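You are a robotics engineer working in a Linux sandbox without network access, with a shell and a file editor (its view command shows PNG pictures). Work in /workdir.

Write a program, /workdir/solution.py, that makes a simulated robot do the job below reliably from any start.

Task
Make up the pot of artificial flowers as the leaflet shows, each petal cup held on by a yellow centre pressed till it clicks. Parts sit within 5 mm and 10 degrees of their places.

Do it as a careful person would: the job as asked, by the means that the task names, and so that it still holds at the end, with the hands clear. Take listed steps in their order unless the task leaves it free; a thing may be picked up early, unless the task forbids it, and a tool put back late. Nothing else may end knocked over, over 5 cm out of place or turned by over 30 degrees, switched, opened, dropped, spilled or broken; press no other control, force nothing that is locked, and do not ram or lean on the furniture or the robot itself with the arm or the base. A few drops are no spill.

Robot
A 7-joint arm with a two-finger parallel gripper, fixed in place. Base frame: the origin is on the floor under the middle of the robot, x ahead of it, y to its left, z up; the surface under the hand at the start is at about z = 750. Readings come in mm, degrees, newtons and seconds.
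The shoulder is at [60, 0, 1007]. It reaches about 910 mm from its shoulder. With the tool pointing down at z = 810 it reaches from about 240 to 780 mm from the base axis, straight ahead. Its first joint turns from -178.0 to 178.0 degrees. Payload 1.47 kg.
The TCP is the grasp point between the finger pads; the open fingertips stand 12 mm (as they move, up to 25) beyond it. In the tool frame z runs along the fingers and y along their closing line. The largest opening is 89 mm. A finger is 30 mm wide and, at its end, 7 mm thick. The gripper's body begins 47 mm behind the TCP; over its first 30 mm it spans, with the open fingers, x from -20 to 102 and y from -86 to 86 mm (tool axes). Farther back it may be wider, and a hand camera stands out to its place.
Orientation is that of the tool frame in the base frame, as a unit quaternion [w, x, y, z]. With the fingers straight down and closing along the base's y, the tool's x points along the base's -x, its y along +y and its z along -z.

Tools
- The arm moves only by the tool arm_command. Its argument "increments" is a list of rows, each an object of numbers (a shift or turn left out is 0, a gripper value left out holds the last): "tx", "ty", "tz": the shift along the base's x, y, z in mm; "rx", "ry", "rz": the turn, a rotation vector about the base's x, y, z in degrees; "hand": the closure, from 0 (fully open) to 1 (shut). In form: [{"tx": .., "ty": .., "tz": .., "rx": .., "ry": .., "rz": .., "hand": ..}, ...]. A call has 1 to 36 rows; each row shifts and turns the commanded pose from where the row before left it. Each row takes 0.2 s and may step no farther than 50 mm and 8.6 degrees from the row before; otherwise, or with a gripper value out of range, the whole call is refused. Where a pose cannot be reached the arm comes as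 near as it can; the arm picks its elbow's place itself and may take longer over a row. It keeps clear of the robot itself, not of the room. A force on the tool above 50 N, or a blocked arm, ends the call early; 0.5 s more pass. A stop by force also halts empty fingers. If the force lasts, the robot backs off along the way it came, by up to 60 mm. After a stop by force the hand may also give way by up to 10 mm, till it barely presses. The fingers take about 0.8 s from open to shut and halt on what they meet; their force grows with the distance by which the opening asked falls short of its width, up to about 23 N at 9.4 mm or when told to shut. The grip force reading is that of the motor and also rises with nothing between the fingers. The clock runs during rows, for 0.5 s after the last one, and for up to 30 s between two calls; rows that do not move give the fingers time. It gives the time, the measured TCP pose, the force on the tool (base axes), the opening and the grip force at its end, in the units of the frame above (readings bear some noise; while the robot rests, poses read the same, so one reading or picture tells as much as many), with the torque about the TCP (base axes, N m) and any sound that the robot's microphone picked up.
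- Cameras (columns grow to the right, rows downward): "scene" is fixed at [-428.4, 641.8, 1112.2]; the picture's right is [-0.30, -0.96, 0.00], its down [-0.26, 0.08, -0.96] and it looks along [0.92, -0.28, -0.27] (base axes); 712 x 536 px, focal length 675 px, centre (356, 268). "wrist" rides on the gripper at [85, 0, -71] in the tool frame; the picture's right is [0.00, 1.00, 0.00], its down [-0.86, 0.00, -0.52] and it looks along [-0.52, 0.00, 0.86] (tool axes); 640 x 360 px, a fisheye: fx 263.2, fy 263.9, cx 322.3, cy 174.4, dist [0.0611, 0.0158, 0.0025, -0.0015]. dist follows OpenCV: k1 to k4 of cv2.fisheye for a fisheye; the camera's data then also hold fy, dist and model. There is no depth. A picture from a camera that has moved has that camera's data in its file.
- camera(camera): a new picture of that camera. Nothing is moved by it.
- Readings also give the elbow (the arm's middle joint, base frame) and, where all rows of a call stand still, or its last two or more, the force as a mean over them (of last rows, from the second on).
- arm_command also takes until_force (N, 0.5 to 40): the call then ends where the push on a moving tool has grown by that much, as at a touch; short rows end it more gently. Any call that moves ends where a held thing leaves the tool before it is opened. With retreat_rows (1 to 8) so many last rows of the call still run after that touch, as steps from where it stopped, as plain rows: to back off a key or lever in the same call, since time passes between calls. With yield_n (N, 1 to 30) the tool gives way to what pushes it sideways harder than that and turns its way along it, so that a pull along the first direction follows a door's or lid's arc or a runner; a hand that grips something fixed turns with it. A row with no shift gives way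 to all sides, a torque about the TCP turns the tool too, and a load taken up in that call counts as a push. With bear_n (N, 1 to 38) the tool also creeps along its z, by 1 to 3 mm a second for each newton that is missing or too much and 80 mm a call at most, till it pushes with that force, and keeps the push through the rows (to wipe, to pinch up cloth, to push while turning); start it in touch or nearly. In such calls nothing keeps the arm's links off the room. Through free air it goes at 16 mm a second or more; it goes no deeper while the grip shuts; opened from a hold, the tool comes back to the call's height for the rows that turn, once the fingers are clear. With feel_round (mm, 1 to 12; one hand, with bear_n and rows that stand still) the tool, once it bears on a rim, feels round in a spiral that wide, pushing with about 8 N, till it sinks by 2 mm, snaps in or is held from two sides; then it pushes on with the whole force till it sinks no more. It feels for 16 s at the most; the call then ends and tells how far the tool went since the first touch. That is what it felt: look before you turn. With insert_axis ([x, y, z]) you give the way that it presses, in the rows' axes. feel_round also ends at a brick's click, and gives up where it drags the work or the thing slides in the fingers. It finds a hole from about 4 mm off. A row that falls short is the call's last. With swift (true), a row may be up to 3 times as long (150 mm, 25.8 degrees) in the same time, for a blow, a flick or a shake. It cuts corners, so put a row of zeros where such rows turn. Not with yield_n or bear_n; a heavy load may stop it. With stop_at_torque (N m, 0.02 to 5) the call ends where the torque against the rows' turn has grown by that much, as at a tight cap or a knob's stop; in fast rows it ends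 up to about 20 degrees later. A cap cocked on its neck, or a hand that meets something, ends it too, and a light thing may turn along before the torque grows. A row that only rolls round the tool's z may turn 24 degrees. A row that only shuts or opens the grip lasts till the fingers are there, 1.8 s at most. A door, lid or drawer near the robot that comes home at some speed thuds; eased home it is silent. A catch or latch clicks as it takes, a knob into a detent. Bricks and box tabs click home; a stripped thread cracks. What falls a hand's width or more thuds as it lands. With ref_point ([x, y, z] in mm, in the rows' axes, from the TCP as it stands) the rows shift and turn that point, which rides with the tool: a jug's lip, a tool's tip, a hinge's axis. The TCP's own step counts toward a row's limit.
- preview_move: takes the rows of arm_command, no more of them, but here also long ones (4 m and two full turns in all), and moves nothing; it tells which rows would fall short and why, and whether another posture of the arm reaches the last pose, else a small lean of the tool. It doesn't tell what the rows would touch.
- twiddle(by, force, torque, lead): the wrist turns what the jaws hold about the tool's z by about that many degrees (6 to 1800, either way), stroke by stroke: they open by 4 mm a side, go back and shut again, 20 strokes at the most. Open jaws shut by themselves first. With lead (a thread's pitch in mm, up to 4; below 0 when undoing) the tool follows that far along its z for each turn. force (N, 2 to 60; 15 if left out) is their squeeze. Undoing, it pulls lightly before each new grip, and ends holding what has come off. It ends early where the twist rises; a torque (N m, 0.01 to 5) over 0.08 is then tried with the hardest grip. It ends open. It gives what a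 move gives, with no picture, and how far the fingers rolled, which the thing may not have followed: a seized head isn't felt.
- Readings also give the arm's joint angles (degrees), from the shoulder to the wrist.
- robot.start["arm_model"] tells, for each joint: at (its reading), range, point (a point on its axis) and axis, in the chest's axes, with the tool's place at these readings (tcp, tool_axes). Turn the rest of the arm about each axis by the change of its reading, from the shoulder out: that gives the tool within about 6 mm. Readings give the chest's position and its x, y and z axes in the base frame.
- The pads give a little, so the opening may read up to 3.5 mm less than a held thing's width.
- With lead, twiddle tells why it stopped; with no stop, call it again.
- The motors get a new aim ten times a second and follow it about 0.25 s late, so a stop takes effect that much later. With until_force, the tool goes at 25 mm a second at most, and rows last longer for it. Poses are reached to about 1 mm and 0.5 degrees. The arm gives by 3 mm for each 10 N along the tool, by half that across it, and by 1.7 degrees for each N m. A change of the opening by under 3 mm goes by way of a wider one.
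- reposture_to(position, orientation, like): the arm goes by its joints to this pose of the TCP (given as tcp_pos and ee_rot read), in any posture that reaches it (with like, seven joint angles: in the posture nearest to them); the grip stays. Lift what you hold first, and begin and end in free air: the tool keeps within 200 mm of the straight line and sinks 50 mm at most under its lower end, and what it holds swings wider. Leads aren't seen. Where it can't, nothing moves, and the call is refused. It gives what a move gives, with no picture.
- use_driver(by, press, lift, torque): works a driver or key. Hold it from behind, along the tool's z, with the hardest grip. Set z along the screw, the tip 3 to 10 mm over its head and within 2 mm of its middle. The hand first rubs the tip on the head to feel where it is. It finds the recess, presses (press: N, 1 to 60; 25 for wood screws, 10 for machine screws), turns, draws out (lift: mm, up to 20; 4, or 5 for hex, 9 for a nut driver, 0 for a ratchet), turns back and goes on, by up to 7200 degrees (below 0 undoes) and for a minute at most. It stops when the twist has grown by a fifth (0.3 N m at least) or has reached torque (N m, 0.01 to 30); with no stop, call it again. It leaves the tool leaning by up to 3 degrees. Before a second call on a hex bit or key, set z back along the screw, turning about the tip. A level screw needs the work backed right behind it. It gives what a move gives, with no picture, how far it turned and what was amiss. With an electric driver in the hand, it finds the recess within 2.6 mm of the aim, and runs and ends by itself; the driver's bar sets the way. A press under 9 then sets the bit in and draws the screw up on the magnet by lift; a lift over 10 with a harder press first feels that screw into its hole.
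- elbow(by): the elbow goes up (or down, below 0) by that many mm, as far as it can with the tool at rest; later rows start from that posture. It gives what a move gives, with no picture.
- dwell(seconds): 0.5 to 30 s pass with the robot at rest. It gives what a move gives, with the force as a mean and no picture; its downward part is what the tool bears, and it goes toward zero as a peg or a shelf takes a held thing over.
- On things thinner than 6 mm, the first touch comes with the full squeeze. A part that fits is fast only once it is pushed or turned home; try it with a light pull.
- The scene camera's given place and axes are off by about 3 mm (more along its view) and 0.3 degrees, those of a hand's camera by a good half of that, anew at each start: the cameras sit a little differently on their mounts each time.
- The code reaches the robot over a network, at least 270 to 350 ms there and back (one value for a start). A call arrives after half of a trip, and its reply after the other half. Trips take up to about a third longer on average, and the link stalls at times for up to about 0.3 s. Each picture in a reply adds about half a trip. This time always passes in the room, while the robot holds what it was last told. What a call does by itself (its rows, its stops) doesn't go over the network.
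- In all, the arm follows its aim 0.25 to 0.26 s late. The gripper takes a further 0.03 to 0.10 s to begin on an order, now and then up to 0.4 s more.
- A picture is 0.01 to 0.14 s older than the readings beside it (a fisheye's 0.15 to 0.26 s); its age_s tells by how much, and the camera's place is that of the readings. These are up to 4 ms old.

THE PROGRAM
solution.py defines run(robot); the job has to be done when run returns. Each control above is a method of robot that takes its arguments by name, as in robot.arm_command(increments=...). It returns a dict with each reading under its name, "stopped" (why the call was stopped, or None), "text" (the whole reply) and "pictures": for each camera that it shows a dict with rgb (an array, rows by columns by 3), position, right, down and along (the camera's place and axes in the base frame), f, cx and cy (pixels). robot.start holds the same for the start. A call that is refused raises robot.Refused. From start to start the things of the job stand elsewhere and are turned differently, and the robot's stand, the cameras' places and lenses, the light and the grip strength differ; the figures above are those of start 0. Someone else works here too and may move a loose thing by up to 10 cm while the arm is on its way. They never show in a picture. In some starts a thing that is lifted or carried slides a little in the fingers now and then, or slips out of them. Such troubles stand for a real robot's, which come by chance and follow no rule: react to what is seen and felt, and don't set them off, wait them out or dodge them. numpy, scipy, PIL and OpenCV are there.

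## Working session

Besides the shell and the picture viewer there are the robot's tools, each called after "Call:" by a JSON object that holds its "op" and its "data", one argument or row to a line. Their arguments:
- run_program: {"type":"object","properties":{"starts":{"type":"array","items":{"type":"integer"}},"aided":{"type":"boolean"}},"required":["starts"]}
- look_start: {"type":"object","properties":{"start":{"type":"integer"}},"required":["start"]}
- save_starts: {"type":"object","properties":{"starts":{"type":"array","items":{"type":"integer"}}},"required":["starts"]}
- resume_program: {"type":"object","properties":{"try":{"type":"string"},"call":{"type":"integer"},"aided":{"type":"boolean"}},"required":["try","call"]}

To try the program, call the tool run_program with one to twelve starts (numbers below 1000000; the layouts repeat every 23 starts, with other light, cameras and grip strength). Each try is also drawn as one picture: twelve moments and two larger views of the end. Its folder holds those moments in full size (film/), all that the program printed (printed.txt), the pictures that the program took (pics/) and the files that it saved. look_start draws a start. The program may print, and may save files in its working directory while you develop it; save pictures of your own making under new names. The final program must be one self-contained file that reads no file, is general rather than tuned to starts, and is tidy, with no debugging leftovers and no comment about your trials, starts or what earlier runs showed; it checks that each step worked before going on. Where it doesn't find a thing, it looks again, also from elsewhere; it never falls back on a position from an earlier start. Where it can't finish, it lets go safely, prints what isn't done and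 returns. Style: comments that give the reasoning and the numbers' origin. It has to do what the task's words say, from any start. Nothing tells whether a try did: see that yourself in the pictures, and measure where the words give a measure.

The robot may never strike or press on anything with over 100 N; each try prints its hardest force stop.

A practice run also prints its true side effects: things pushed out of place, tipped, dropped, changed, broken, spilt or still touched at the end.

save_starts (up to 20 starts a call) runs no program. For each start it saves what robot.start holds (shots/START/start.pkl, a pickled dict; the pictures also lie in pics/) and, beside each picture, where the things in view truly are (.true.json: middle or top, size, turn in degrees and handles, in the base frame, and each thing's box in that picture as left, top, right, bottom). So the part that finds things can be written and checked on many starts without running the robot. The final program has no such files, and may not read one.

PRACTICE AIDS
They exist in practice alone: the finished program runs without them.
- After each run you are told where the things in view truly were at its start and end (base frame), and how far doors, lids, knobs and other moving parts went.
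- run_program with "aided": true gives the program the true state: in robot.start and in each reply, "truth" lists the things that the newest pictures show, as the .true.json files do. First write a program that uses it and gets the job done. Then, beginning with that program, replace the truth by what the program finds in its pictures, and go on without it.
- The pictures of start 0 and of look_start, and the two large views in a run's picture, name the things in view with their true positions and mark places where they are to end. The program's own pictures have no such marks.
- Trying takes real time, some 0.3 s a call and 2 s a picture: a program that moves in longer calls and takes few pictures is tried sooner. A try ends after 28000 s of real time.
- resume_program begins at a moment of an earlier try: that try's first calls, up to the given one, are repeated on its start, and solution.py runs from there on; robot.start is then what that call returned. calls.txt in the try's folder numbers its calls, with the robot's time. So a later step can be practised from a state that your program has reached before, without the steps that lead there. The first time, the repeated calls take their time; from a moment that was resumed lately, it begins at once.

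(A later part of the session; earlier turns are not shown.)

```bash
cd /workdir && cat src/e_find.py src/f_arm.py
```

```text
# ---------------------------------------------------------------------------------------------------------- finding

def top_view(pictures, colour, points):
    """One colour's map over a table of level points: the mean of the pictures, the near ones counting most."""
    total, weights = np.zeros(points.shape[:2]), np.zeros(points.shape[:2])
    for picture in pictures:
        weight = picture.shows(points) * (300 / length(points - picture.camera.p)) ** 4
        total += weight * picture.read(colour, picture.project(points))
        weights += weight
    return total / (weights + 1e-6), weights > 0


def level_grid(pose, xs, ys):
    return pose.to_world(np.stack(np.meshgrid(xs, ys, [0.0], indexing="ij"), -1)[:, :, 0])


def find_mat(pictures):
    """The mat: a rectangle without wood just inside its edge and with wood just outside. None if none shows."""
    step = 5.0
    points = level_grid(Pose(UP * MAT_Z), np.arange(-500, 1000, step), np.arange(-1000, 1000, step))
    bare, seen = top_view(pictures, BARE, points)
    bare = np.where(seen, bare, 0.5).astype(np.float32)
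    best = (-1.0, None)
    for yaw in np.arange(-90, 90, 2.5):
        reach = np.arange(-390, 391, step)
        beyond = (np.abs(level_grid(flat_pose(0 * UP, -yaw), reach, reach)[..., :2]) - MAT_HALF).max(-1)
        inside, outside = np.abs(beyond + 14) < 12, np.abs(beyond - 12) < 10
        scores = cv2.filter2D(bare, -1, (inside / inside.sum() - outside / outside.sum()).astype(np.float32))
        if scores.max() > best[0]:
            place = points[np.unravel_index(scores.argmax(), scores.shape)]
            best = (scores.max(), flat_pose(place, yaw + 180 * (heading(yaw) @ place < 0)))
    mat = Thing(MAT, best[1])
    return mat if fit(mat, pictures, level_moves(6, 1.5)) > 0.55 else None


def mat_colour(pictures, mat):
    """The mat's red, green and blue, with green as 1. It is grey, so this is the light's and the camera's cast."""
    points = level_grid(mat.pose, np.arange(-150, 150, 8.0), np.arange(-300, 300, 8.0)).reshape(-1, 3)
    colours = []
    for picture in pictures:
        at = np.round(picture.project(points[picture.shows(points)])).astype(int)
        colours.append(picture.rgb[at[:, 1], at[:, 0]] + 0.5)
    colours = np.concatenate(colours)
    colours = colours[colours[:, 1] > 0.85 * np.median(colours[:, 1])]
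    return np.median(colours / colours[:, 1:2], 0)


def nearest(pictures, point, count):
    showing = [picture for picture in pictures if picture.shows(point)]
    return sorted(showing, key=lambda picture: length(picture.camera.p - point))[:count]


# How each kind may rest: (tilt, its spread, most height above the ground). Sprigs may lean on other things.
RESTS = {POT: [(0, 0, 0)], BLOCK: [(0, 0, 0)], HOLDER: [(0, 0, 0)],
         SPRIG: [(78, 5, 0), (85, 25, 14)], STEM: [(88, 2, 0), (85, 18, 15)], SPIKE: [(88, 2, 0), (85, 15, 15)],
         CUP: [(0, 0, 0), (30, 12, 2)], CENTRE: [(0, 0, 0), (90, 0, 0)]}
# What shows of it from above: (colour, heights above the mat, size of the patch, least mean of the map there).
SIGNS = {POT: (GREEN, [60], 60, 0.5), BLOCK: (GREEN, [34], 44, 0.6), HOLDER: (TAN, [28], 16, 0.45),
         SPRIG: (GREEN, [18], 22, 0.35), STEM: (GREEN, [3], 10, 0.35), SPIKE: (LIME, [4], 14, 0.4),
         CUP: (LIME, [6], 12, 0.2), CENTRE: (YELLOW, [3], 10, 0.25)}
LEAST_SCORE = {POT: 0.55, BLOCK: 0.45, HOLDER: 0.35, SPRIG: 0.4, STEM: 0.45, SPIKE: 0.45, CUP: 0.35, CENTRE: 0.5}


class Scene:
    """What is known of the table: the mat, the leaflet and the things."""

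    def __init__(self, mat):
        self.mat, self.leaflet, self.things = mat, None, []

    def all(self, kind):
        return [thing for thing in self.things if thing.kind is kind]

    def loose(self, kind):
        return [thing for thing in self.all(kind) if thing.home is None]

    def beyond_mat(self, points):
        return (np.abs(self.mat.pose.to_local(points)[..., :2]) - MAT_HALF).max(-1)

    def ground(self, points):
        return np.where(self.beyond_mat(points) < 0, MAT_Z, TABLE_Z)

    def before_leaflet(self, points):
        """How far points are from the leaflet, taken as a wedge 200 mm deep behind its leaning face."""
        x, y, z = np.moveaxis(self.leaflet.pose.to_local(points), -1, 0)
        return np.max([z * sin(LEAFLET_LEAN) - x * cos(LEAFLET_LEAN), np.abs(y) - LEAFLET_HALF,
                       z - LEAFLET_SLOPE * cos(LEAFLET_LEAN), x - 200], 0)

    def find_leaflet(self, pictures):
        """The leaflet stands behind the mat. Where it doesn't show, the whole strip behind the mat is kept off."""
        behind = self.mat.pose * Pose([MAT_HALF[0] + 60, 0, TABLE_Z - MAT_Z])
        tries = [Thing(LEAFLET, behind.moved(behind.R[:, 1] * side)) for side in (-70, 0, 70)]
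        for leaflet in tries:
            fit(leaflet, pictures, np.r_[shifts(25, behind.R.T[:2]), turns(5, UP)], slacks=(20, 8, 2))
        self.leaflet = max(tries, key=lambda leaflet: leaflet.score)
        if self.leaflet.score < 0.4:
            self.leaflet.pose = behind.moved(behind.R[:, 0] * -40)

    def signs(self, kind, pictures, near=None):
        """Places that have the kind's colour, best first: within 150 mm of the mat, or 140 mm of `near`."""
        colour, heights, size, least = SIGNS[kind]
        step, places = 2.5, []
        if near is None:
            plane, half = self.mat.pose, MAT_HALF + 150
        else:
            plane, half = Pose([near[0], near[1], MAT_Z], self.mat.pose.R), (140, 140)
        for height in heights:
            points = level_grid(plane.moved(UP * height), *(np.arange(-h, h, step) for h in half))
            shown, _ = top_view(pictures, colour, points)
            patch = ndimage.uniform_filter(shown, int(size / step) | 1)
            around = ndimage.uniform_filter(shown, int(3 * size / step) | 1)
            patch = ndimage.gaussian_filter(patch - around, 1)
            peaks = (patch == ndimage.maximum_filter(patch, int(size / step) | 1)) & (patch > least * 0.6)
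            peaks &= self.before_leaflet(points) > -12
            places += zip(patch[peaks], points[peaks])
        return [place for _, place in sorted(places, key=lambda found: -found[0])]

    def resting(self, kind, place, rest, count):
        """Random poses in which the kind may rest with its middle about over `place`: their feet and axes."""
        tilt, spread, raised = rest
        axes = frame(leaning(np.abs(tilt + spread * RANDOM.standard_normal(count)), RANDOM.uniform(0, 360, count)))
        if not kind.round:
            axes = turn(UP * RANDOM.uniform(0, 90, (count, 1)))
        middles = place + RANDOM.standard_normal((count, 3)) * SIGNS[kind][2] / 6
        sparse = kind.balls[::max(len(kind.balls) // 60, 1)]
        lowest = (axes[:, 2] @ (sparse[:, :3] - UP * kind.middle).T - sparse[:, 3]).min(1)
        middles[:, 2] = self.ground(middles) - (lowest if tilt else -kind.middle) + RANDOM.uniform(0, raised, count)
        return middles - axes[..., 2] * kind.middle, axes

    def rest_moves(self, thing, size=1.0):
        """The ways in which the pose of a resting thing may be off."""
        if not thing.kind.round:
            return np.r_[level_moves(3 * size, 4 * size), shifts(0.7 * size, UP)]
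        if thing.kind is CENTRE:
            moves = np.r_[shifts(3 * size, np.eye(3)[:2]), shifts(1.5 * size, UP)]
            return np.r_[moves, turns(10 * size, UP)] if thing.tilt > 45 else moves
        return free_moves(thing, 3 * size, (8 if thing.kind is CUP else 4) * size)

    def explain(self, kind, place, pictures):
        """The thing of that kind that suits the pictures best at a place."""
        views, tries = nearest(pictures, place, 4), []
        for rest in RESTS[kind]:
            feet, axes = self.resting(kind, place, rest, 1500 if kind.height > 100 else 200)
            scores = Outline(Thing(kind, Pose(feet[0], axes[0])), views, 4.0).score(feet, axes)
            best = scores.argmax()
            if scores[best] > 0.5 * LEAST_SCORE[kind]:
                tries.append(Thing(kind, Pose(feet[best], axes[best])))
                fit(tries[-1], views, self.rest_moves(tries[-1]), slacks=(3.0, 1.5))
        return max(tries, key=lambda thing: thing.score, default=None)

    def taken(self, kind, place):
        """Whether a known thing accounts for what shows at a place."""
        for thing in self.things:
            local = thing.pose.to_local(place)
            if thing.kind in (POT, BLOCK) and np.abs(local[:2]).max() < thing.kind.half:
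                return True
            if thing.kind is kind and length(thing.middle - place) < 11:
                return True
        return False

    def find(self, kind, pictures, count, near=None):
        """Adds up to `count` things of a kind that are not known yet, and returns them."""
        places = [place for place in self.signs(kind, pictures, near) if not self.taken(kind, place)]
        tries = [self.explain(kind, place, pictures) for place in places[:2 * count + 6]]
        found = []
        for thing in sorted(filter(None, tries), key=lambda thing: -thing.score):
            if len(found) < count and thing.score > LEAST_SCORE[kind] and not self.taken(kind, thing.middle):
                found.append(thing)
                self.things.append(thing)
        return found

    def find_standing(self, pictures):
        """Adds the stems and the spike that stand in holders."""
        for holder in self.all(HOLDER):
            foot = holder.pose.along(HOLDER_FLOOR)
            if any(length(thing.pose.p - foot) < 12 for thing in self.all(STEM) + self.all(SPIKE)):
                continue
            views = nearest(pictures, foot + UP * 100, 4)
            tries = [Thing(kind, Pose(foot), sunk=HOLDER.height - HOLDER_FLOOR + 6) for kind in (STEM, SPIKE)]
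            for thing in tries:
                fit(thing, views, np.r_[shifts(1.5, np.eye(3)[:2]), turns(1.0, np.eye(3)[:2])], slacks=(3.0, 1.5))
            best = max(tries, key=lambda thing: thing.score)
            if best.score > 0.3:
                self.things.append(best)


# ---------------------------------------------------------------------------------------------------------- the arm

class Setback(Exception):
    """A step went wrong in a way that a new look and another try may mend."""


class Reach:
    """Inverse kinematics for the plain posture (elbow up, third joint at 0), to tell how well a pose can be reached."""

    def __init__(self, start):
        model = start["arm_model"]
        chest = Pose(start["chest position"], np.array(start["chest axes"]).T)
        self.at = np.array(model["at"], float)
        self.points, self.axes = chest.to_world(model["point"]), unit(model["axis"]) @ chest.R.T
        self.tool = chest * Pose(model["tcp"], frame(model["tool_axes"][2], np.array(model["tool_axes"][0])))

    def forward(self, joints):
        """The tool's places and axes for rows of joint angles, and the Jacobians (turns weighted as at 300 mm)."""
        shift, turned = np.zeros((len(joints), 3)), np.tile(np.eye(3), (len(joints), 1, 1))
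        points, axes = [], []
        for point, axis, change in zip(self.points, self.axes, (joints - self.at).T):
            points.append(shift + turned @ point)
            axes.append(turned @ axis)
            turned = turned @ turn(change[:, None] * axis)
            shift = points[-1] - turned @ point
        places = shift + turned @ self.tool.p
        columns = [np.c_[np.cross(axis, places - point), 300 * axis] for point, axis in zip(points, axes)]
        return places, turned @ self.tool.R, np.stack(columns, -1)

    def solve(self, poses):
        """Joint angles for the poses, and a cost: 0 in comfort, rising near a joint's end, a straight elbow or a
        straight wrist, and infinite out of reach."""
        places, axes = np.array([pose.p for pose in poses]), np.array([pose.R for pose in poses])
        wrists = places - 250 * axes[..., 2] - self.points[0]
        joints = np.tile([0.0, 0, 0, 105, 0, 70, 0], (len(poses), 1))
        joints[:, 0] = bearing(wrists)
        joints[:, 6] = wrap(joints[:, 0] - [twist(pose.R) for pose in poses])
        for _ in range(22):
            at, turned, jacobian = self.forward(joints)
            error = np.c_[places - at, 300 * np.radians(turn_vector(axes @ np.swapaxes(turned, 1, 2)))]
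            jacobian[..., 2] = 0
            lifted = np.linalg.solve(jacobian @ np.swapaxes(jacobian, 1, 2) + 100 * np.eye(6), error[..., None])
            step = np.degrees(np.swapaxes(jacobian, 1, 2) @ lifted)[..., 0]
            joints += step / np.maximum(np.abs(step).max(1, keepdims=True) / 25, 1)
        joints = wrap(joints)
        strain = np.max([ramp(joints[:, 3], 45, 18), ramp(joints[:, 3], 168, 180.5), ramp(joints[:, 5], 28, 10),
                         ramp(joints[:, 5], 145, 168), ramp(np.abs(joints[:, 4]), 95, 140),
                         ramp(np.abs(joints[:, 6]), 150, 170), ramp(np.abs(joints[:, 1]), 85, 110)], 0)
        return joints, np.where((length(error) < 1) & (strain < 1), 4 * strain ** 2, np.inf)


def twist(axes):
    """The bearing that the tool's x has once the tool is swung to point straight down."""
    return bearing(swing(axes[:, 2], -UP) @ axes[:, 0])


def tool_axes(lean, yaw):
    """Tool axes from straight down with x at that bearing, then swung by the level rotation vector `lean`."""
    return turn(lean) @ frame(-UP, heading(yaw))


def leg(start, goal, step, turn_step, spin=None, eased=True):
    """Poses from start to goal, the start left out. With `spin`, the tool turns that far about the vertical while its
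    lean changes evenly; else it turns the shortest way. Easing in and out keeps the lagging arm on the line."""
    change = turn_vector(goal.R @ start.R.T)
    leans = [turn_vector(swing(-UP, pose.z)) for pose in (start, goal)]
    turned = length(change) if spin is None else np.hypot(spin, length(leans[1] - leans[0])) * 1.15
    count = int(max(length(goal.p - start.p) / step, turned / turn_step) * (np.pi / 2 if eased else 1) + 0.999) or 1
    shares = np.arange(1, count + 1) / count
    if eased:
        shares = (1 - cos(180 * shares)) / 2
    if spin is None:
        return [Pose(start.p + (goal.p - start.p) * share, turn(change * share) @ start.R) for share in shares]
    yaw = twist(start.R)
    return [Pose(start.p + (goal.p - start.p) * share,
                 tool_axes(leans[0] + (leans[1] - leans[0]) * share, yaw + spin * share)) for share in shares]


class Arm:
    """Moves and readings. `aim` is the commanded pose, from which the robot counts its rows; `pose` the measured one."""

    def __init__(self, robot):
        self.robot = robot
        self.reach = Reach(robot.start)
        self.holding = False
        self.note(robot.start)
        self.aim = self.pose

    def note(self, reply):
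        w, x, y, z = reply["ee_rot"]
        self.pose = Pose(reply["tcp_pos"], Rotation.from_quat([x, y, z, w]).as_matrix())
        self.opening, self.joints = reply["width"], reply["joint angles"]
        self.force = np.array(reply["wrist_force"])
        self.stopped, self.text = reply["stopped"], reply["text"]

    def follow(self, poses, **options):
        """Commands the poses in turn. False if the robot stopped early."""
        for first in range(0, len(poses), 36):
            rows, start = [], self.aim
            for pose in poses[first:first + 36]:
                change = np.r_[pose.p - self.aim.p, turn_vector(pose.R @ self.aim.R.T)]
                rows.append(dict(zip(("tx", "ty", "tz", "rx", "ry", "rz"), map(float, change))))
                self.aim = pose
            held = self.opening
            self.note(self.robot.arm_command(increments=rows, **options))
            if self.stopped:
                # After a touch the commanded pose stays on its line, where the tool has got to.
                way = unit(self.aim.p - start.p)
                touched = "until_force" in options
                self.aim = Pose(start.p + way * (way @ (self.pose.p - start.p)), self.aim.R) if touched else self.pose
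            if self.holding and self.opening < held - 3.5:
                self.holding = False
                raise Setback("it slipped out of the fingers")
            if self.stopped:
                return False
        return True

    def straight(self, goal, step=12.0):
        """A short move through free air."""
        if not self.follow(leg(self.aim, goal, step, 5.0)):
            raise Setback(f"the arm was stopped: {self.stopped}")

    def feel(self, goal, step, force):
        """A straight move that ends at a touch, by `step` mm a row (0.2 s). True if nothing was touched."""
        return self.follow(leg(self.aim, goal, step, 2.0, eased=False), until_force=force)

    def settle(self, goal, point, free, tolerance):
        """Nudges until a point (tool frame) is where the goal pose has it, but for an error along `free`. The joints
        stick and slip, so each nudge lands anew within about 1 mm, while the reading is good to 0.1 mm."""
        for _ in range(12):
            error = goal.to_world(point) - self.pose.to_world(point)
            if length(error - free * (free @ error)) < tolerance and length(error) < 1.5:
                break
            self.aim = self.aim.moved(-0.6 * error)
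            self.follow([goal])
            tolerance += 0.03

    def grip(self, opening):
        closure = float(np.clip(1 - opening / FULL_OPENING, 0, 1))
        self.note(self.robot.arm_command(increments=[{"hand": closure}]))

    def swing_to(self, goal):
        """Goes by the joints into the plain posture. The path is not known, so both ends have to be high."""
        joints, _ = self.reach.solve([goal])
        x, y, z, w = map(float, Rotation.from_matrix(goal.R).as_quat())
        self.note(self.robot.reposture_to(position=[float(v) for v in goal.p], orientation=[w, x, y, z],
                                          like=[float(v) for v in joints[0]]))
        self.aim = self.pose if self.stopped else goal


class Room:
    """The free space round the known things, to check poses of the hand and of what it holds."""
    FAR = 20.0

    def __init__(self, scene, without=()):
        self.scene = scene
        balls = [np.array([[0, 0, 0, 0.0]])] + [thing.balls() for thing in scene.things if thing not in without]
        if scene.leaflet:
            # The face is checked as a plane; its rim could reach in between the corners of the hand's boxes.
            share = np.linspace(0, 1, 50)[:, None]
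            top, side = leaning(LEAFLET_LEAN, 0) * LEAFLET_SLOPE, heading(90) * LEAFLET_HALF
            rim = np.r_[top * share + side, top * share - side, top + side * (2 * share - 1)]
            balls.append(np.c_[scene.leaflet.pose.to_world(rim), np.full(len(rim), 4.0)])
        self.balls = np.concatenate(balls)
        self.tree = cKDTree(self.balls[:, :3])

    def flat_gap(self, points, radii=0.0):
        """The gap to the table, the mat and the leaflet. The ground's height is known best, so it counts 4 mm more."""
        ground = np.where(self.scene.beyond_mat(points) < 4, MAT_Z, TABLE_Z)
        gaps = points[:, 2] - ground + 4
        if self.scene.leaflet:
            gaps = np.minimum(gaps, self.scene.before_leaflet(points) - 3)
        return (gaps - radii).min()

    def hand_gap(self, tool, opening):
        boxes = hand_boxes(opening)
        local = tool.to_local(self.balls[:, :3])
        local[:, 1] = np.abs(local[:, 1])
        near = ((local > boxes[:, 0].min(0) - self.FAR) & (local < boxes[:, 1].max(0) + self.FAR)).all(1)
        beyond = np.maximum(boxes[:, 0] - local[near, None], local[near, None] - boxes[:, 1])
        gaps = length(np.maximum(beyond, 0)) + np.minimum(beyond.max(-1), 0) - self.balls[near, 3:]
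        return min(gaps.min(initial=self.FAR), self.flat_gap(tool.to_world(box_corners(boxes).reshape(-1, 3))))

    def part_gap(self, kind, pose):
        points, radii = pose.to_world(kind.balls[:, :3]), kind.balls[:, 3]
        distances, which = self.tree.query(points)
        return min((distances - radii - self.balls[which, 3]).min(), self.flat_gap(points, radii), self.FAR)


def routes(start, goal):
    """Ways between two poses, the lowest first, as lists of (from, to, spin): straight, then up, across and down. The
    spin never takes the last joint through its stop, which lies where the camera faces the robot."""
    spin = wrap(twist(goal.R) - bearing(goal.p)) - wrap(twist(start.R) - bearing(start.p))
    spin += wrap(bearing(goal.p) - bearing(start.p))
    spins = [spin] if abs(spin) < 180 and abs(wrap(twist(start.R) - bearing(start.p))) < 140 else \
        [spin, spin - 360 * np.sign(spin)]
    for each in spins:
        yield [(start, goal, each)]
    for height in np.arange(max(start.p[2], goal.p[2]), 1190, 30.0):
        for pulled in (False, True):
            ends = []
            for pose in (start, goal):
                radius = length(pose.p[:2])
                level = pose.p[:2] * (np.clip(radius, 400, 640) / radius if pulled else 1)
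                ends.append(Pose([*level, height], pose.R))
            for each in spins:
                yield [(start, ends[0], None), (ends[0], ends[1], each), (ends[1], goal, None)]
```

```bash
cd /workdir && cat src/g_worker.py src/h_job.py dev_tail.py build.py tl.py
```

```text
# ---------------------------------------------------------------------------------------------------------- handling

class Hold:
    """A way to hold a part. The pads pinch it `height` above its foot, where it is `width` wide; that point lies
    `across` from the pads' middle line and `depth` from their tips. The foot points `slant` degrees off the fingers'
    direction, toward the camera. The fingers come and go `play` wider than the part."""

    def __init__(self, height, width, slant=0.0, across=0.0, depth=8.0, play=14.0, cost=0.0):
        self.width, self.play, self.cost = width, play, cost
        self.pinch = np.array([across, 0, tip_reach(width) - depth])
        foot = np.array([sin(slant), 0, cos(slant)])
        self.pose = Pose(self.pinch + foot * height, frame(-foot, np.array([cos(slant), 0, -sin(slant)])))
        self.name = (height, slant, across, depth, play)  #dev


def slanted_holds(height, width, slants, acrosses, depth):
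    """Holds for a lying part. The first slant, offset and play are the best liked."""
    return [Hold(height, width, slant, across, depth, play, 0.3 * i + 0.4 * j + 0.8 * k)
            for i, slant in enumerate(slants) for j, across in enumerate(acrosses) for k, play in enumerate((14, 8))]


# Each part is held near its top, so that the fingers stay above what is in the pot already, and with its foot in the
# camera's view. A centre is pinched by its last 8 mm alone: deeper, the fingers would catch in the cup.
STANDING_HOLDS = {
    BLOCK: [Hold(28, 58, 0, across, 6, play, abs(across) / 10 + (play < 10)) for across in (0, 10, -10) for play in (14, 8)],
    STEM: [Hold(110, 14, depth=12)],
    SPIKE: [Hold(155, 15, depth=9)],
    SPRIG: [Hold(95, 12, slant, 7, 7) for slant in (30, 45)],
    CUP: [Hold(17, 48, slant, 0, 10, play, abs(slant) / 10 + (play < 10))
          for slant in (0, 10, -10, 20, -20) for play in (15, 9)],
    CENTRE: [Hold(20, 12.3, slant, 0, 3, play, abs(slant) / 3 + (play < 10))
             for slant in (0, 6, -6) for play in (14, 8)]}
LYING_HOLDS = {
    SPRIG: slanted_holds(95, 12, (45, 55, 35, 65), (7, 0), 7),
    STEM: slanted_holds(110, 14, (50, 60, 40), (-13,), 4),
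    SPIKE: slanted_holds(150, 15, (50, 60, 40), (-12,), 4),
    CENTRE: slanted_holds(21, 12.3, (-90,), (-12.5,), 4.2),
    CUP: []}
# Holds that serve only to carry a part out of a tight spot.
SHIFTING_HOLDS = {
    SPRIG: [hold for height, width in ((95, 12), (38, 6), (28, 6))
            for hold in slanted_holds(height, width, (77, 90, 65), (0, 9, -9), 4)],
    STEM: slanted_holds(110, 14, (88,), (0, 10, -10), 4) + slanted_holds(80, 6, (88,), (0,), 3),
    SPIKE: slanted_holds(140, 15, (88,), (0, 10, -10), 4),
    CENTRE: slanted_holds(12, 12.3, (90,), (0, 10, -10), 4.2)}


def tightness(gap, ample):
    """The cost of a gap: nothing if it is ample, and infinite under 1 mm."""
    return np.inf if gap < 1 else 5 * ramp(gap, ample, 1) ** 2


def tools_round(kind, pose, held, step=15.0):
    """The tool's poses with a part at `pose`, rolled round the part's axis; `held` is the part in the tool frame."""
    if kind.round:
        pose = Pose(pose.p, frame(pose.z, UP if abs(pose.z[2]) < 0.995 else EAST))
    tools = [pose * Pose(0 * UP, turn(UP * roll)) * held.inverse()
             for roll in np.arange(0, 360, step if kind.round else kind.symmetry)]
    return [tool for tool in tools if tool.z[2] < 0.35]


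class Worker:
    """Looks at things, picks them up and puts them down, clear of all else."""

    def __init__(self, robot):
        self.robot, self.arm = robot, Arm(robot)
        self.white = np.array([1.0, 1.0, 0.92])         # indoor light, until the mat has been seen
        self.mount = Pose(0 * UP)                       # the camera's true pose in the frame of its given one
        self.camera_at = self.arm.pose.to_local(robot.start["pictures"]["wrist"]["position"])
        self.scene = None
        self.held = self.hold = self.in_hand = None     # the thing, how it was taken, its pose in the tool frame
        self.failed_grasps, self.brushed = [], []

    # ---- moving

    def gap(self, room, tool):
        gap = room.hand_gap(tool, self.arm.opening)
        return min(gap, room.part_gap(self.held.kind, tool * self.in_hand)) if self.held else gap

    def cheapest(self, options, penalty):
        """The best of (cost, tool pose, ...) options, with reach and `penalty(option)` added: (cost, option)."""
        best = (np.inf, None)
        if options:
            costs = np.array([option[0] for option in options]) + self.arm.reach.solve([o[1] for o in options])[1]
            for number in np.argsort(costs):
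                if costs[number] >= best[0]:
                    break
                best = min(best, (costs[number] + penalty(options[number]), options[number]), key=lambda b: b[0])
        return best

    def detour(self, tool):
        """A small cost for leaning the tool and for turning it far from how it stands."""
        return angle(tool.z, -UP) / 70 + length(turn_vector(tool.R @ self.arm.aim.R.T)) / 250

    def clear_route(self, start, goal):
        """The first route that is in reach and 14 mm clear, or near its ends as clear as they are."""
        room = Room(self.scene, [self.held])
        ends = [(end.p, min(self.gap(room, end) - 2, 14)) for end in (start, goal)]
        for route in routes(start, goal):
            poses = [pose for a, b, spin in route for pose in leg(a, b, 12, 5, spin, eased=False)]
            needs = [min([14] + [gap for at, gap in ends if length(pose.p - at) < 130]) for pose in poses]
            if all(self.gap(room, pose) >= need for pose, need in zip(poses, needs)):
                joints, costs = self.arm.reach.solve(poses)
                started = np.isfinite(costs).argmax()
                if np.isfinite(costs[started:]).all() and started < 8 and \
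                        np.abs(np.diff(joints[started:], axis=0)).max(initial=0) < 25:
                    return route
        return None

    def travel(self, goal):
        """Goes to a pose by a clear route; where the arm falls short, once more from its plain posture."""
        for _ in range(2):
            route = self.clear_route(self.arm.aim, goal)
            if route:
                poses = [pose for a, b, spin in route if spin is not None or length(b.p - a.p) > 1
                         for pose in leg(a, b, 45, 8.3, spin)]
                if not self.arm.follow(poses + [goal]):
                    raise Setback(f"the arm was stopped: {self.arm.stopped}")
                if length(self.arm.pose.p - goal.p) > 2.5:
                    self.arm.aim = self.arm.pose
                    if length(self.arm.pose.p - goal.p) < 15:
                        self.arm.straight(goal)
                if length(self.arm.pose.p - goal.p) < 4 and length(turn_vector(self.arm.pose.R @ goal.R.T)) < 2:
                    return
            log("travel: reposture", bool(route), goal.p, self.arm.pose.p, self.arm.joints)  #dev
            self.stand_over(bearing(goal.p))
        raise Setback("there is no clear way there")

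    def stand_over(self, toward):
        """Rises above all that is on the table (the leaflet ends at z = 1020) and takes the plain posture, looking down
        on the table at that bearing."""
        arm = self.arm
        arm.aim = arm.pose
        height = 1110 + (self.held.kind.height if self.held else 0) / 2
        if arm.pose.p[2] < height:
            arm.straight(arm.aim.moved(UP * min(height - arm.pose.p[2], 100)), 40)
            level = arm.pose.p[:2] * np.clip(length(arm.pose.p[:2]), 380, 620) / length(arm.pose.p[:2])
            arm.straight(Pose([*level, height], arm.aim.R), 40)
        arm.swing_to(Pose(heading(toward) * 510 + UP * height, tool_axes(heading(toward - 90) * 24, toward)))

    # ---- looking

    def picture(self):
        """A picture with the arm at rest: it is a quarter of a second older than its pose."""
        for _ in range(3):
            data = self.robot.camera(camera="wrist")["pictures"]["wrist"]
            if length(data["position"] - self.arm.pose.to_world(self.camera_at)) < 0.4:
                break
            self.arm.note(self.robot.dwell(seconds=0.5))
        return Picture(data, self.arm.pose, self.arm.opening, self.white, self.mount)

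    def look(self, target, distance, slant, sides, yaw=None):
        """A picture of a point from about that distance and slant, from one of the bearings `sides`. The point shows
        above the fingers; with a part in them, above that too."""
        pitch = CAMERA_PITCH - (22 if self.held else 8)
        options = []
        for farther, steeper, aside in [(0, 0, 0), (0, 0, 25), (0, 0, -25), (0, 12, 0), (50, 0, 0), (60, 15, 40),
                                        (60, 15, -40), (130, slant, 0)]:
            for side in sides:
                out = leaning(max(slant - steeper, 0), side + aside)
                for facing in np.arange(0, 360, 30.0):
                    axes = frame(-out, heading(facing)) @ turn([0, pitch, 0])
                    tool = Pose(target + out * (distance + farther) - axes @ CAMERA_AT, axes)
                    cost = farther / 40 + steeper / 12 + abs(aside) / 35 + self.detour(tool)
                    options.append((cost + (0 if yaw is None else abs(wrap(facing - yaw)) / 20), tool))
        room = Room(self.scene, [self.held])
        _, best = self.cheapest(options, lambda option: tightness(self.gap(room, option[1]) - 9, 10))
        if best is None:
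            raise Setback("no clear place to look from")
        self.travel(best[1])
        return self.picture()

    def survey(self, shift=0.0):
        """Eight pictures from 330 mm over the mat, in two rows; they overlap so that several show each place."""
        mat, pictures = self.scene.mat.pose, []
        spots = [(-125, y) for y in (300, 100, -100, -300)] + [(125, y) for y in (-300, -100, 100, 300)]
        if mat.to_local(self.arm.pose.p)[1] < 0:
            spots = [(x, -y) for x, y in spots]
        for x, y in spots:
            options = []
            for lean in (24, 16, 8, 32):
                for inward in (0, 0.15, 0.3, 0.5):
                    axes = tool_axes(heading(mat.yaw - 90) * lean, mat.yaw)
                    at = mat.to_world([(x - shift / 2) * (1 - inward), (y + shift) * (1 - inward), 330 - shift / 2])
                    options.append((abs(lean - 24) / 16 + inward * 5, Pose(at - axes @ CAMERA_AT, axes)))
            room = Room(self.scene, [self.held])
            _, best = self.cheapest(options, lambda option: tightness(self.gap(room, option[1]) - 9, 10))
            if best:
                self.travel(best[1])
                pictures.append(self.picture())
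        return pictures

    def inspect(self, thing):
        """A close picture of a loose thing. A lying one is seen from its side, a cup from above its opening."""
        lying = thing.tilt > 45 and thing.kind is not CUP
        sides = bearing(thing.pose.z) + np.array([90, -90]) if lying else np.arange(0, 360, 60.0)
        if thing.kind is CUP and thing.tilt > 15:
            sides = [bearing(thing.pose.z)]
        slant = {CUP: min(thing.tilt, 30) + 8, BLOCK: 15, POT: 5}.get(thing.kind, 30)
        distance = 125 + thing.kind.height * 0.5
        return self.look(thing.pose.along(thing.kind.height * 0.6), distance, slant, sides)

    def refit(self, thing, pictures, size=0.7):
        """Fits a loose thing anew. False, with its pose as it was, if the newest picture does not bear it out."""
        before = thing.pose
        moves = self.scene.rest_moves(thing, size)
        if thing.sunk:
            moves = np.r_[shifts(1.5, np.eye(3)[:2]), turns(0.7, np.eye(3)[:2]), shifts(0.7, UP)]
        if len(pictures) == 1:
            moves[:, 2] *= 0.3
        fit(thing, pictures, moves)
        seen = match(thing, pictures[-1:])
        log("refit", thing, "moved", thing.pose.p - before.p, "scores", [match(thing, [p]) for p in pictures])  #dev
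        if seen < 0.75 * LEAST_SCORE[thing.kind]:
            thing.pose = before
            return False
        return True

    # ---- grasping

    def placing(self, kind, in_hand, hold, seats, without=()):
        """The best tool pose that puts a part so held on one of the seats: (cost, (cost, tool, seat))."""
        room = Room(self.scene, [self.held, *without, *self.brushed])
        options = [(angle(tool.z, -UP) / 50 + cost + self.facing_cost(kind, tool, seat), tool, seat)
                   for cost, seat in seats for tool in tools_round(kind, seat, in_hand)]

        def penalty(option):
            _, tool, seat = option
            gaps = [room.hand_gap(tool.moved(seat.z * up), hold.width + 8) for up in (0, 25, 55)]
            return tightness(min(gaps), 10) + self.arm.reach.solve([tool.moved(seat.z * 55)])[1][0]
        return self.cheapest(options, penalty)

    @staticmethod
    def facing_cost(kind, tool, seat):
        """From over the pot's middle, the camera sees a leaning stem's head against the plain mat."""
        return angle(tool.R[:, 0], -seat.z * [1, 1, 0]) / 70 if kind in (CUP, CENTRE) else 0.0

    def picking(self, thing, holds, seats=None):
        """The best grasp of a thing that also suits the seats: (cost, (cost, tool, hold))."""
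        room = Room(self.scene, [thing])
        options, afterward = [], {}
        for hold in holds:
            for tool in tools_round(thing.kind, thing.pose, hold.pose, 10.0):
                tried = sum(length(tool.p - old.p) < 8 and length(turn_vector(tool.R @ old.R.T)) < 25
                            for old in self.failed_grasps)
                if tool.z[2] < -0.4:
                    options.append((hold.cost + self.detour(tool) + abs(tool.R[2, 1]) * 3 + 3 * tried, tool, hold))

        def penalty(option):
            _, tool, hold = option
            gap = room.hand_gap(tool, hold.width)
            for back in (0, 15, 30, 50):
                if gap >= 1:
                    gap = min(gap, room.hand_gap(tool.moved(-tool.z * back), hold.width + hold.play))
            if gap < 1:
                return np.inf
            if seats and hold not in afterward:
                afterward[hold] = self.placing(thing.kind, hold.pose, hold, seats, [thing])[0]
            return tightness(gap, 8) + afterward.get(hold, 0) + self.arm.reach.solve([tool.moved(-tool.z * 50)])[1][0]
        return self.cheapest(options, penalty)

    @staticmethod
    def aligned(kind, tool, in_hand, pose):
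        """The tool pose nearest to `tool` that has the part at `pose`, but for a turn that changes nothing."""
        now = tool * in_hand
        turned = swing(now.z, pose.z)
        if not kind.round:
            turned = turn(pose.z * wrap(pose.yaw - bearing(turned @ now.R[:, 0]), kind.symmetry)) @ turned
        return Pose(pose.p - turned @ tool.R @ in_hand.p, turned @ tool.R)

    def grasp(self, thing, tool, hold, pictures):
        """Takes a thing and lifts it clear. A last picture from 45 mm off shows whether it is still there."""
< truncated lines 275-341 >
...), (SPIKE, Block.MIDDLE)]
NEEDS = {CUP: STEM, CENTRE: CUP}
# For each kind: its way from the first touch to its seat, the push that tells a stop, and how far the fingers open.
FITS = {BLOCK: (16.0, 7.0, 8.0), SPRIG: (29.0, 4.0, 10.0), STEM: (28.0, 4.0, 12.0), SPIKE: (28.0, 4.0, 12.0),
        CUP: (15.0, 2.5, 10.0), CENTRE: (9.0, 3.0, 4.5)}


class Job(Worker):
    """Makes up the pot. A place is a pair (kind, hole)."""

    def part_at(self, kind, hole):
        return next((thing for thing in self.scene.all(kind) if thing.home == hole), None)

    # ---- getting to know the table

    def find_table(self):
        pictures = []
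        for toward in (25, -15, 65, -55, 105):
            self.stand_over(toward)
            pictures.append(self.picture())
            mat = find_mat(pictures)
            if mat:
                break
        else:
            raise Setback("the mat with the parts is not to be seen")
        self.white = mat_colour(pictures, mat)
        self.scene = scene = Scene(mat)
        for picture in pictures:
            picture.classify(self.white)
        scene.find_leaflet(pictures)
        pictures += self.survey()
        fit(mat, pictures, level_moves(3, 0.7))
        scene.find_leaflet(pictures)
        self.take_stock(pictures)
        self.calibrate(pictures)
        for thing in scene.things:
            self.refit(thing, nearest(pictures, thing.middle, 4)[::-1])
        self.take_stock(pictures)

    def take_stock(self, pictures, near=None):
        """Looks in the pictures for every thing that is missing from what is known."""
        scene = self.scene
        for kind, count in COUNTS.items():
            if kind is STEM:
                scene.find_standing(pictures)
            if len(scene.all(kind)) < count:
                scene.find(kind, pictures, count - len(scene.all(kind)), near)
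        log("stock", *scene.things)  #dev

    def calibrate(self, survey):
        """Finds how the camera sits on its mount: seen with the hand turned and leaned in different ways, the block's
        holes have to come out at the same places."""
        block = self.some(BLOCK)
        away = bearing(block.middle)
        pictures = nearest(survey, block.middle, 2)
        for slant, side, yaw in ((15, 0, 0), (20, 90, 90), (35, 0, 0), (20, -90, -90), (25, 90, -60)):
            pictures.append(self.look(block.middle, 150, slant, [away + side], away + yaw))
        mouths = np.array([BLOCK.hole(key).p for key in Block.CORNERS + Block.SIDES])
        seen = []
        for picture in pictures:
            alone = Thing(BLOCK, block.pose)
            if fit(alone, [picture], np.r_[shifts(3), turns(1.5)], slacks=(4.0, 2.0, 1.2, 1.0), pull=0.001) > 0.6:
                seen.append((picture, picture.project(alone.pose.to_world(mouths))))

        def errors(guess):
            mount = Pose(guess[:3], turn(guess[3:6]))
            points = flat_pose(block.pose.p + guess[6:9], block.pose.yaw + guess[9]).to_world(mouths)
            off = [picture.pixels((picture.given * mount).to_local(points)) - pixels for picture, pixels in seen]
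            # Pixels are good to about 0.3; the mount to 2 mm and 0.2 degrees, by the robot's description.
            return np.r_[np.ravel(off) / 0.3, guess[:3] / 2, guess[3:6] / 0.2]
        result = least_squares(errors, np.full(10, 0.01), diff_step=None, jac="3-point", loss="soft_l1")
        log("calibrate", len(seen), result.x, "rms", np.sqrt(np.mean(result.fun ** 2)), block)  #dev
        self.mount = Pose(result.x[:3], turn(result.x[3:6]))
        for picture in survey:
            picture.camera = picture.given * self.mount

    def some(self, kind):
        """A loose thing of the kind; looked for anew, from other places each time, if none is known."""
        for shift in (0, 50, -50, None):
            if self.scene.loose(kind):
                return self.scene.loose(kind)[0]
            if shift is not None:
                self.take_stock(self.survey(shift))
        raise Setback(f"no {kind.name} is to be found")

    # ---- the places

    def seat(self, kind, hole):
        """The pose of a part that is home in a place."""
        if kind is BLOCK:
            return self.scene.all(POT)[0].pose * Pose(UP * Pot.POCKET_FLOOR)
        if kind in NEEDS:
            return self.part_at(STEM, hole).pose * Pose(UP * (CUP_SEAT if kind is CUP else CENTRE_SEAT))
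        return self.scene.all(BLOCK)[0].pose * BLOCK.hole(hole) * Pose(-UP * FITS[kind][0])

    def track_pot(self, pictures):
        """Fits the pot, or the block once it is in, and moves all that is in the pot along with it."""
        block, pot = self.part_at(BLOCK, (0, 0)), self.scene.all(POT)[0]
        lead = block or pot
        before = lead.pose
        score = fit(lead, pictures, level_moves(1.2, 1.2))
        log("track", lead, lead.pose.p - before.p, wrap(lead.pose.yaw - before.yaw))  #dev
        if score < 0.15:
            lead.pose = before
            return False
        change = lead.pose * before.inverse()
        for thing in self.scene.things:
            if thing is not lead and (thing is pot or thing.home is not None):
                thing.pose = change * thing.pose
        return True

    def track_stem(self, hole, pictures):
        """Fits a stem, which leans loosely in its hole, and moves its cup along with it."""
        stem, cup = self.part_at(STEM, hole), self.part_at(CUP, hole)
        seen = Thing(FLOWER if cup else STEM, stem.pose, sunk=stem.sunk)
        moves = np.r_[turns(1.5, stem.pose.R.T[:2]), shifts(0.4, stem.pose.R.T)]
        score = fit(seen, pictures, moves, stem.pose.along(stem.sunk / 2))
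        log("stem", seen, "tip moved", seen.pose.along(126) - stem.pose.along(126), [match(seen, [p]) for p in pictures])  #dev
        if score < 0.2:
            return False
        stem.pose = seen.pose
        if cup:
            cup.pose = self.seat(CUP, hole)
        return True

    # ---- one part

    def holds_for(self, thing):
        return STANDING_HOLDS[thing.kind] if thing.tilt < 45 else LYING_HOLDS[thing.kind]

    def carriers(self, kind, holes):
        """What the fingers may brush at those places: the pot round the block, the cup round a centre."""
        if kind is BLOCK:
            return self.scene.all(POT)
        return [self.part_at(below, hole) for hole in holes for below in (STEM, CUP) if kind in NEEDS]

    def fetch(self, kind, hole):
        """Picks up the loose part of that kind that is easiest to take to the place."""
        self.some(kind)
        seats = [(0.0, self.seat(kind, hole))]
        self.brushed = self.carriers(kind, [hole])
        plans = [(self.picking(thing, self.holds_for(thing), seats)[0] - thing.middle[2] / 10, thing)
                 for thing in self.scene.loose(kind)]
        thing = min(plans, key=lambda plan: plan[0])[1]
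        picture = self.inspect(thing)
        if not self.refit(thing, [picture]):
            self.scene.things.remove(thing)
            raise Setback(f"the {kind.name} is no longer where it was")
        cost, grasp = self.picking(thing, self.holds_for(thing), seats)
        log("fetch", thing, "cost", cost, [round(c + t.middle[2] / 10, 1) for c, t in plans])  #dev
        if grasp is None:
            raise Setback(f"the {kind.name} cannot be grasped where it is")
        self.grasp(thing, grasp[1], grasp[2], [picture])

    def push(self, kind, tool, seat):
        """Sets the held part over its place and pushes it in by feel. Returns how far short of its seat it ended."""
        arm = self.arm
        way, force, _ = FITS[kind]
        over = tool.moved(seat.z * (way + 3))
        if arm.feel(over, 3, force):
            arm.settle(over, self.in_hand.p, seat.z, 0.4)
            arm.feel(tool.moved(-seat.z * 3), 0.6 if kind in NEEDS else 1.0, force)
        foot = seat.to_local(arm.pose.to_world(self.in_hand.p))
        log("push", kind.name, "foot", foot, "force", arm.force, arm.stopped, [l for l in arm.text.split("\n") if "heard" in l])  #dev
        return foot[2]

    def insert(self, kind, hole):
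        arm = self.arm
        way, _, play = FITS[kind]
        if not self.measure_held(self.picture()):
            raise Setback(f"the {kind.name} does not show in the fingers")
        seat = self.seat(kind, hole)
        _, best = self.placing(kind, self.in_hand, self.hold, [(0.0, seat)])
        if best is None:
            raise Setback(f"the {kind.name} cannot be put in as it is held")
        tool, pictures = best[1], []
        if kind is BLOCK:
            pictures = [self.look(self.scene.all(POT)[0].middle, 200, 5, [bearing(tool.R[:, 0])])]
        elif kind in NEEDS:
            pictures = [self.look(seat.p, 150, 25, bearing(tool.R[:, 0]) + np.array([80, -80]))]
        for attempt in range(4):
            self.travel(tool.moved(seat.z * (way + (30 if kind in NEEDS else 20))))
            picture = self.picture()
            self.track_pot(pictures + [picture])
            if kind in NEEDS and not self.track_stem(hole, pictures + [picture]):
                raise Setback("the stem is not where it was")
            self.measure_held(picture)
            seat = self.seat(kind, hole)
            tool = self.aligned(kind, tool, self.in_hand, seat)
            short = self.push(kind, tool, seat)
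            if "snap" in arm.text if kind is CENTRE else short < 3:
                thing = self.held
                self.release(play)
                thing.home, thing.pose = hole, seat
                thing.sunk = way if kind in (SPRIG, STEM, SPIKE) else 0.0
                return
            arm.feel(arm.aim.moved(seat.z * (way + 12 - short)), 3, 10)
        raise Setback(f"the {kind.name} does not go in")

    def check(self, kind, hole):
        picture = self.picture()
        thing = self.part_at(kind, hole)
        self.track_pot([picture])
        if kind in (SPRIG, STEM, SPIKE):
            before = thing.pose
            fit(thing, [picture], np.r_[turns(3, thing.pose.R.T[:2]), shifts(0.5, thing.pose.z)], thing.pose.along(14))
            log("check", thing, angle(before.z, thing.pose.z))  #dev

    def make_up(self):
        self.find_table()
        for kind, holes in STEPS:
            for hole in holes:
                for attempt in range(3):
                    log("==", kind.name, hole)  #dev
                    try:
                        self.fetch(kind, hole)
                        self.insert(kind, hole)
                        self.check(kind, hole)
                        break
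                    except Setback as why:
                        print(f"{kind.name}: {why}")
                        if self.held:
                            return
                        self.arm.straight(self.arm.aim.moved(-self.arm.aim.z * 45))
                else:
                    return
        self.stand_over(bearing(self.scene.mat.pose.p))


def run(robot):
    Job(robot).make_up()


# ---- dev only
import pickle,time,traceback,os
_L=open('log.txt','w'); _N=[0]; _META=[]; _J=[None]
def _f(x):
    if isinstance(x,Thing): return '<%s %s t%.1f b%.0f s%.2f>'%(x.kind.name.split()[-1],_f(x.pose.along(x.kind.height/2)),x.tilt,bearing(x.pose.z) if x.kind.round else x.pose.yaw,x.score)
    if isinstance(x,(float,np.floating)): return '%.2f'%x
    if isinstance(x,np.ndarray): return '['+' '.join('%.1f'%v if x.size<4 else '%.2f'%v for v in x.ravel())+']'
    if isinstance(x,(list,tuple)): return '('+' '.join(map(_f,x))+')'
    return str(x)
def log(*a): _L.write('c%d p%d '%(_N[0],len(_META)-1)+' '.join(map(_f,a))+'\n'); _L.flush()
_print=print
def print(*a): log('PRINT',*a); _print(*a)
class _R:
    def __init__(s,r): s.r=r; s.start=r.start; s.Refused=r.Refused; s.truth=None
    def __getattr__(s,n):
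        def f(**k):
            o=getattr(s.r,n)(**k); _N[0]+=1
            if n=='camera': s.truth=o.get('truth'); s.last=o['pictures'][k['camera']]
            ex=[l for l in o['text'].split('\n') if l and not l.startswith(('clock','tcp_pos','ee_rot','wrist_force','moment','width','grasp_force','joint','elbow','chest','mean force'))] if n!='camera' else []
            if ex and not ('until_force' in k and len(ex)==1 and o['stopped'] and 'left' not in ex[0]): log('   >>',ex)
            return o
        return f
_pic=Worker.picture
def _picture(s):
    p=_pic(s); d={k:v for k,v in s.robot.last.items() if k!='rgb'}
    d.update(tcp=p.tool.p,R=p.tool.R,w=s.arm.opening,white=s.white,mount=(s.mount.p,s.mount.R),truth=s.robot.truth,png=cv2.imencode('.png',p.rgb)[1],
        things=[(t.kind.name,)+((lambda q:(q.p,q.R))(p.tool*s.in_hand if t is s.held else t.pose))+(t.sunk,t.home) for t in (s.scene.things if s.scene else [])])
    _META.append(1)
    with open('shots.pkl','ab') as f: pickle.dump(d,f)
    return p
Worker.picture=_picture
_run=run
def run(robot):
    t0=time.time()
    try: _run(_R(robot))
    except Exception: log(traceback.format_exc()); raise
    finally: log('END cpu %.0f real %.0f'%(time.process_time(),time.time()-t0))
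import glob,sys
src=''.join(open(f).read() for f in sorted(glob.glob('/workdir/src/*.py')))
open('/workdir/core.py','w').write(src)
if len(sys.argv)>1:
    if sys.argv[1]=='dev': src+=open('/workdir/dev_tail.py').read()
    else: src=''.join(l for l in src.splitlines(True) if not l.rstrip().endswith('#dev'))
    open('/workdir/solution.py','w').write(src)
print(len(src.splitlines()),'lines')
from core import *
import core,pickle,time
from tools_truth import truth
from lib0 import save,plane,onz,facing
def shots(i): return pickle.load(open(f'runs/{"015" if i<12 else "016"}_start{i}/shots.pkl','rb'))
def pic(P,white=(1,1,.92),mount=None): return Picture(P,Pose(P['tcp'],P['R']),P.get('w',88.8),white,mount or Pose([0,0,0]))
def draw(p,things,scale=2,box=None,slack=0.):
    im=cv2.resize(np.clip((p.rgb/255.)**.75*255,0,255).astype(np.uint8),None,fx=scale,fy=scale,interpolation=cv2.INTER_CUBIC)
    for t in things:
        eye=p.camera.p; pose=Pose(t.pose.p,frame(t.pose.z,eye-t.pose.p)) if t.kind.round else t.pose
        e=t.edges(pose.to_local(eye),.3); X=pose.to_world((e.inner+e.outer)/2)
        for (u,v),s in zip((p.project(X)+.5)*scale-.5,p.shows(X)):
            if abs(u)<9999 and abs(v)<9999: cv2.circle(im,(int(round(u)),int(round(v))),1,(255,0,255) if s else (0,128,255),-1)
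    if box is not None:
        u,v=(p.project(np.array(box[0],float))*scale).astype(int); h=box[1]*scale
        im=np.pad(im,((3*h,3*h),(3*h,3*h),(0,0)))[np.clip(v,-h,im.shape[0]+h)+2*h:,np.clip(u,-h,im.shape[1]+h)+2*h:][:2*h,:2*h]
    return np.ascontiguousarray(im)
def sheet(ims,n,name='v/a.png'):
    h=max(i.shape[0] for i in ims); w=max(i.shape[1] for i in ims)
    ims=[np.pad(i,((0,h-i.shape[0]+2),(0,w-i.shape[1]+2),(0,0))) for i in ims]
    while len(ims)%n: ims.append(ims[0]*0)
    save(name,np.vstack([np.hstack(ims[k:k+n]) for k in range(0,len(ims),n)]))
def label(im,t): cv2.putText(im,str(t),(3,14),0,.5,(255,255,0),1); return im
```

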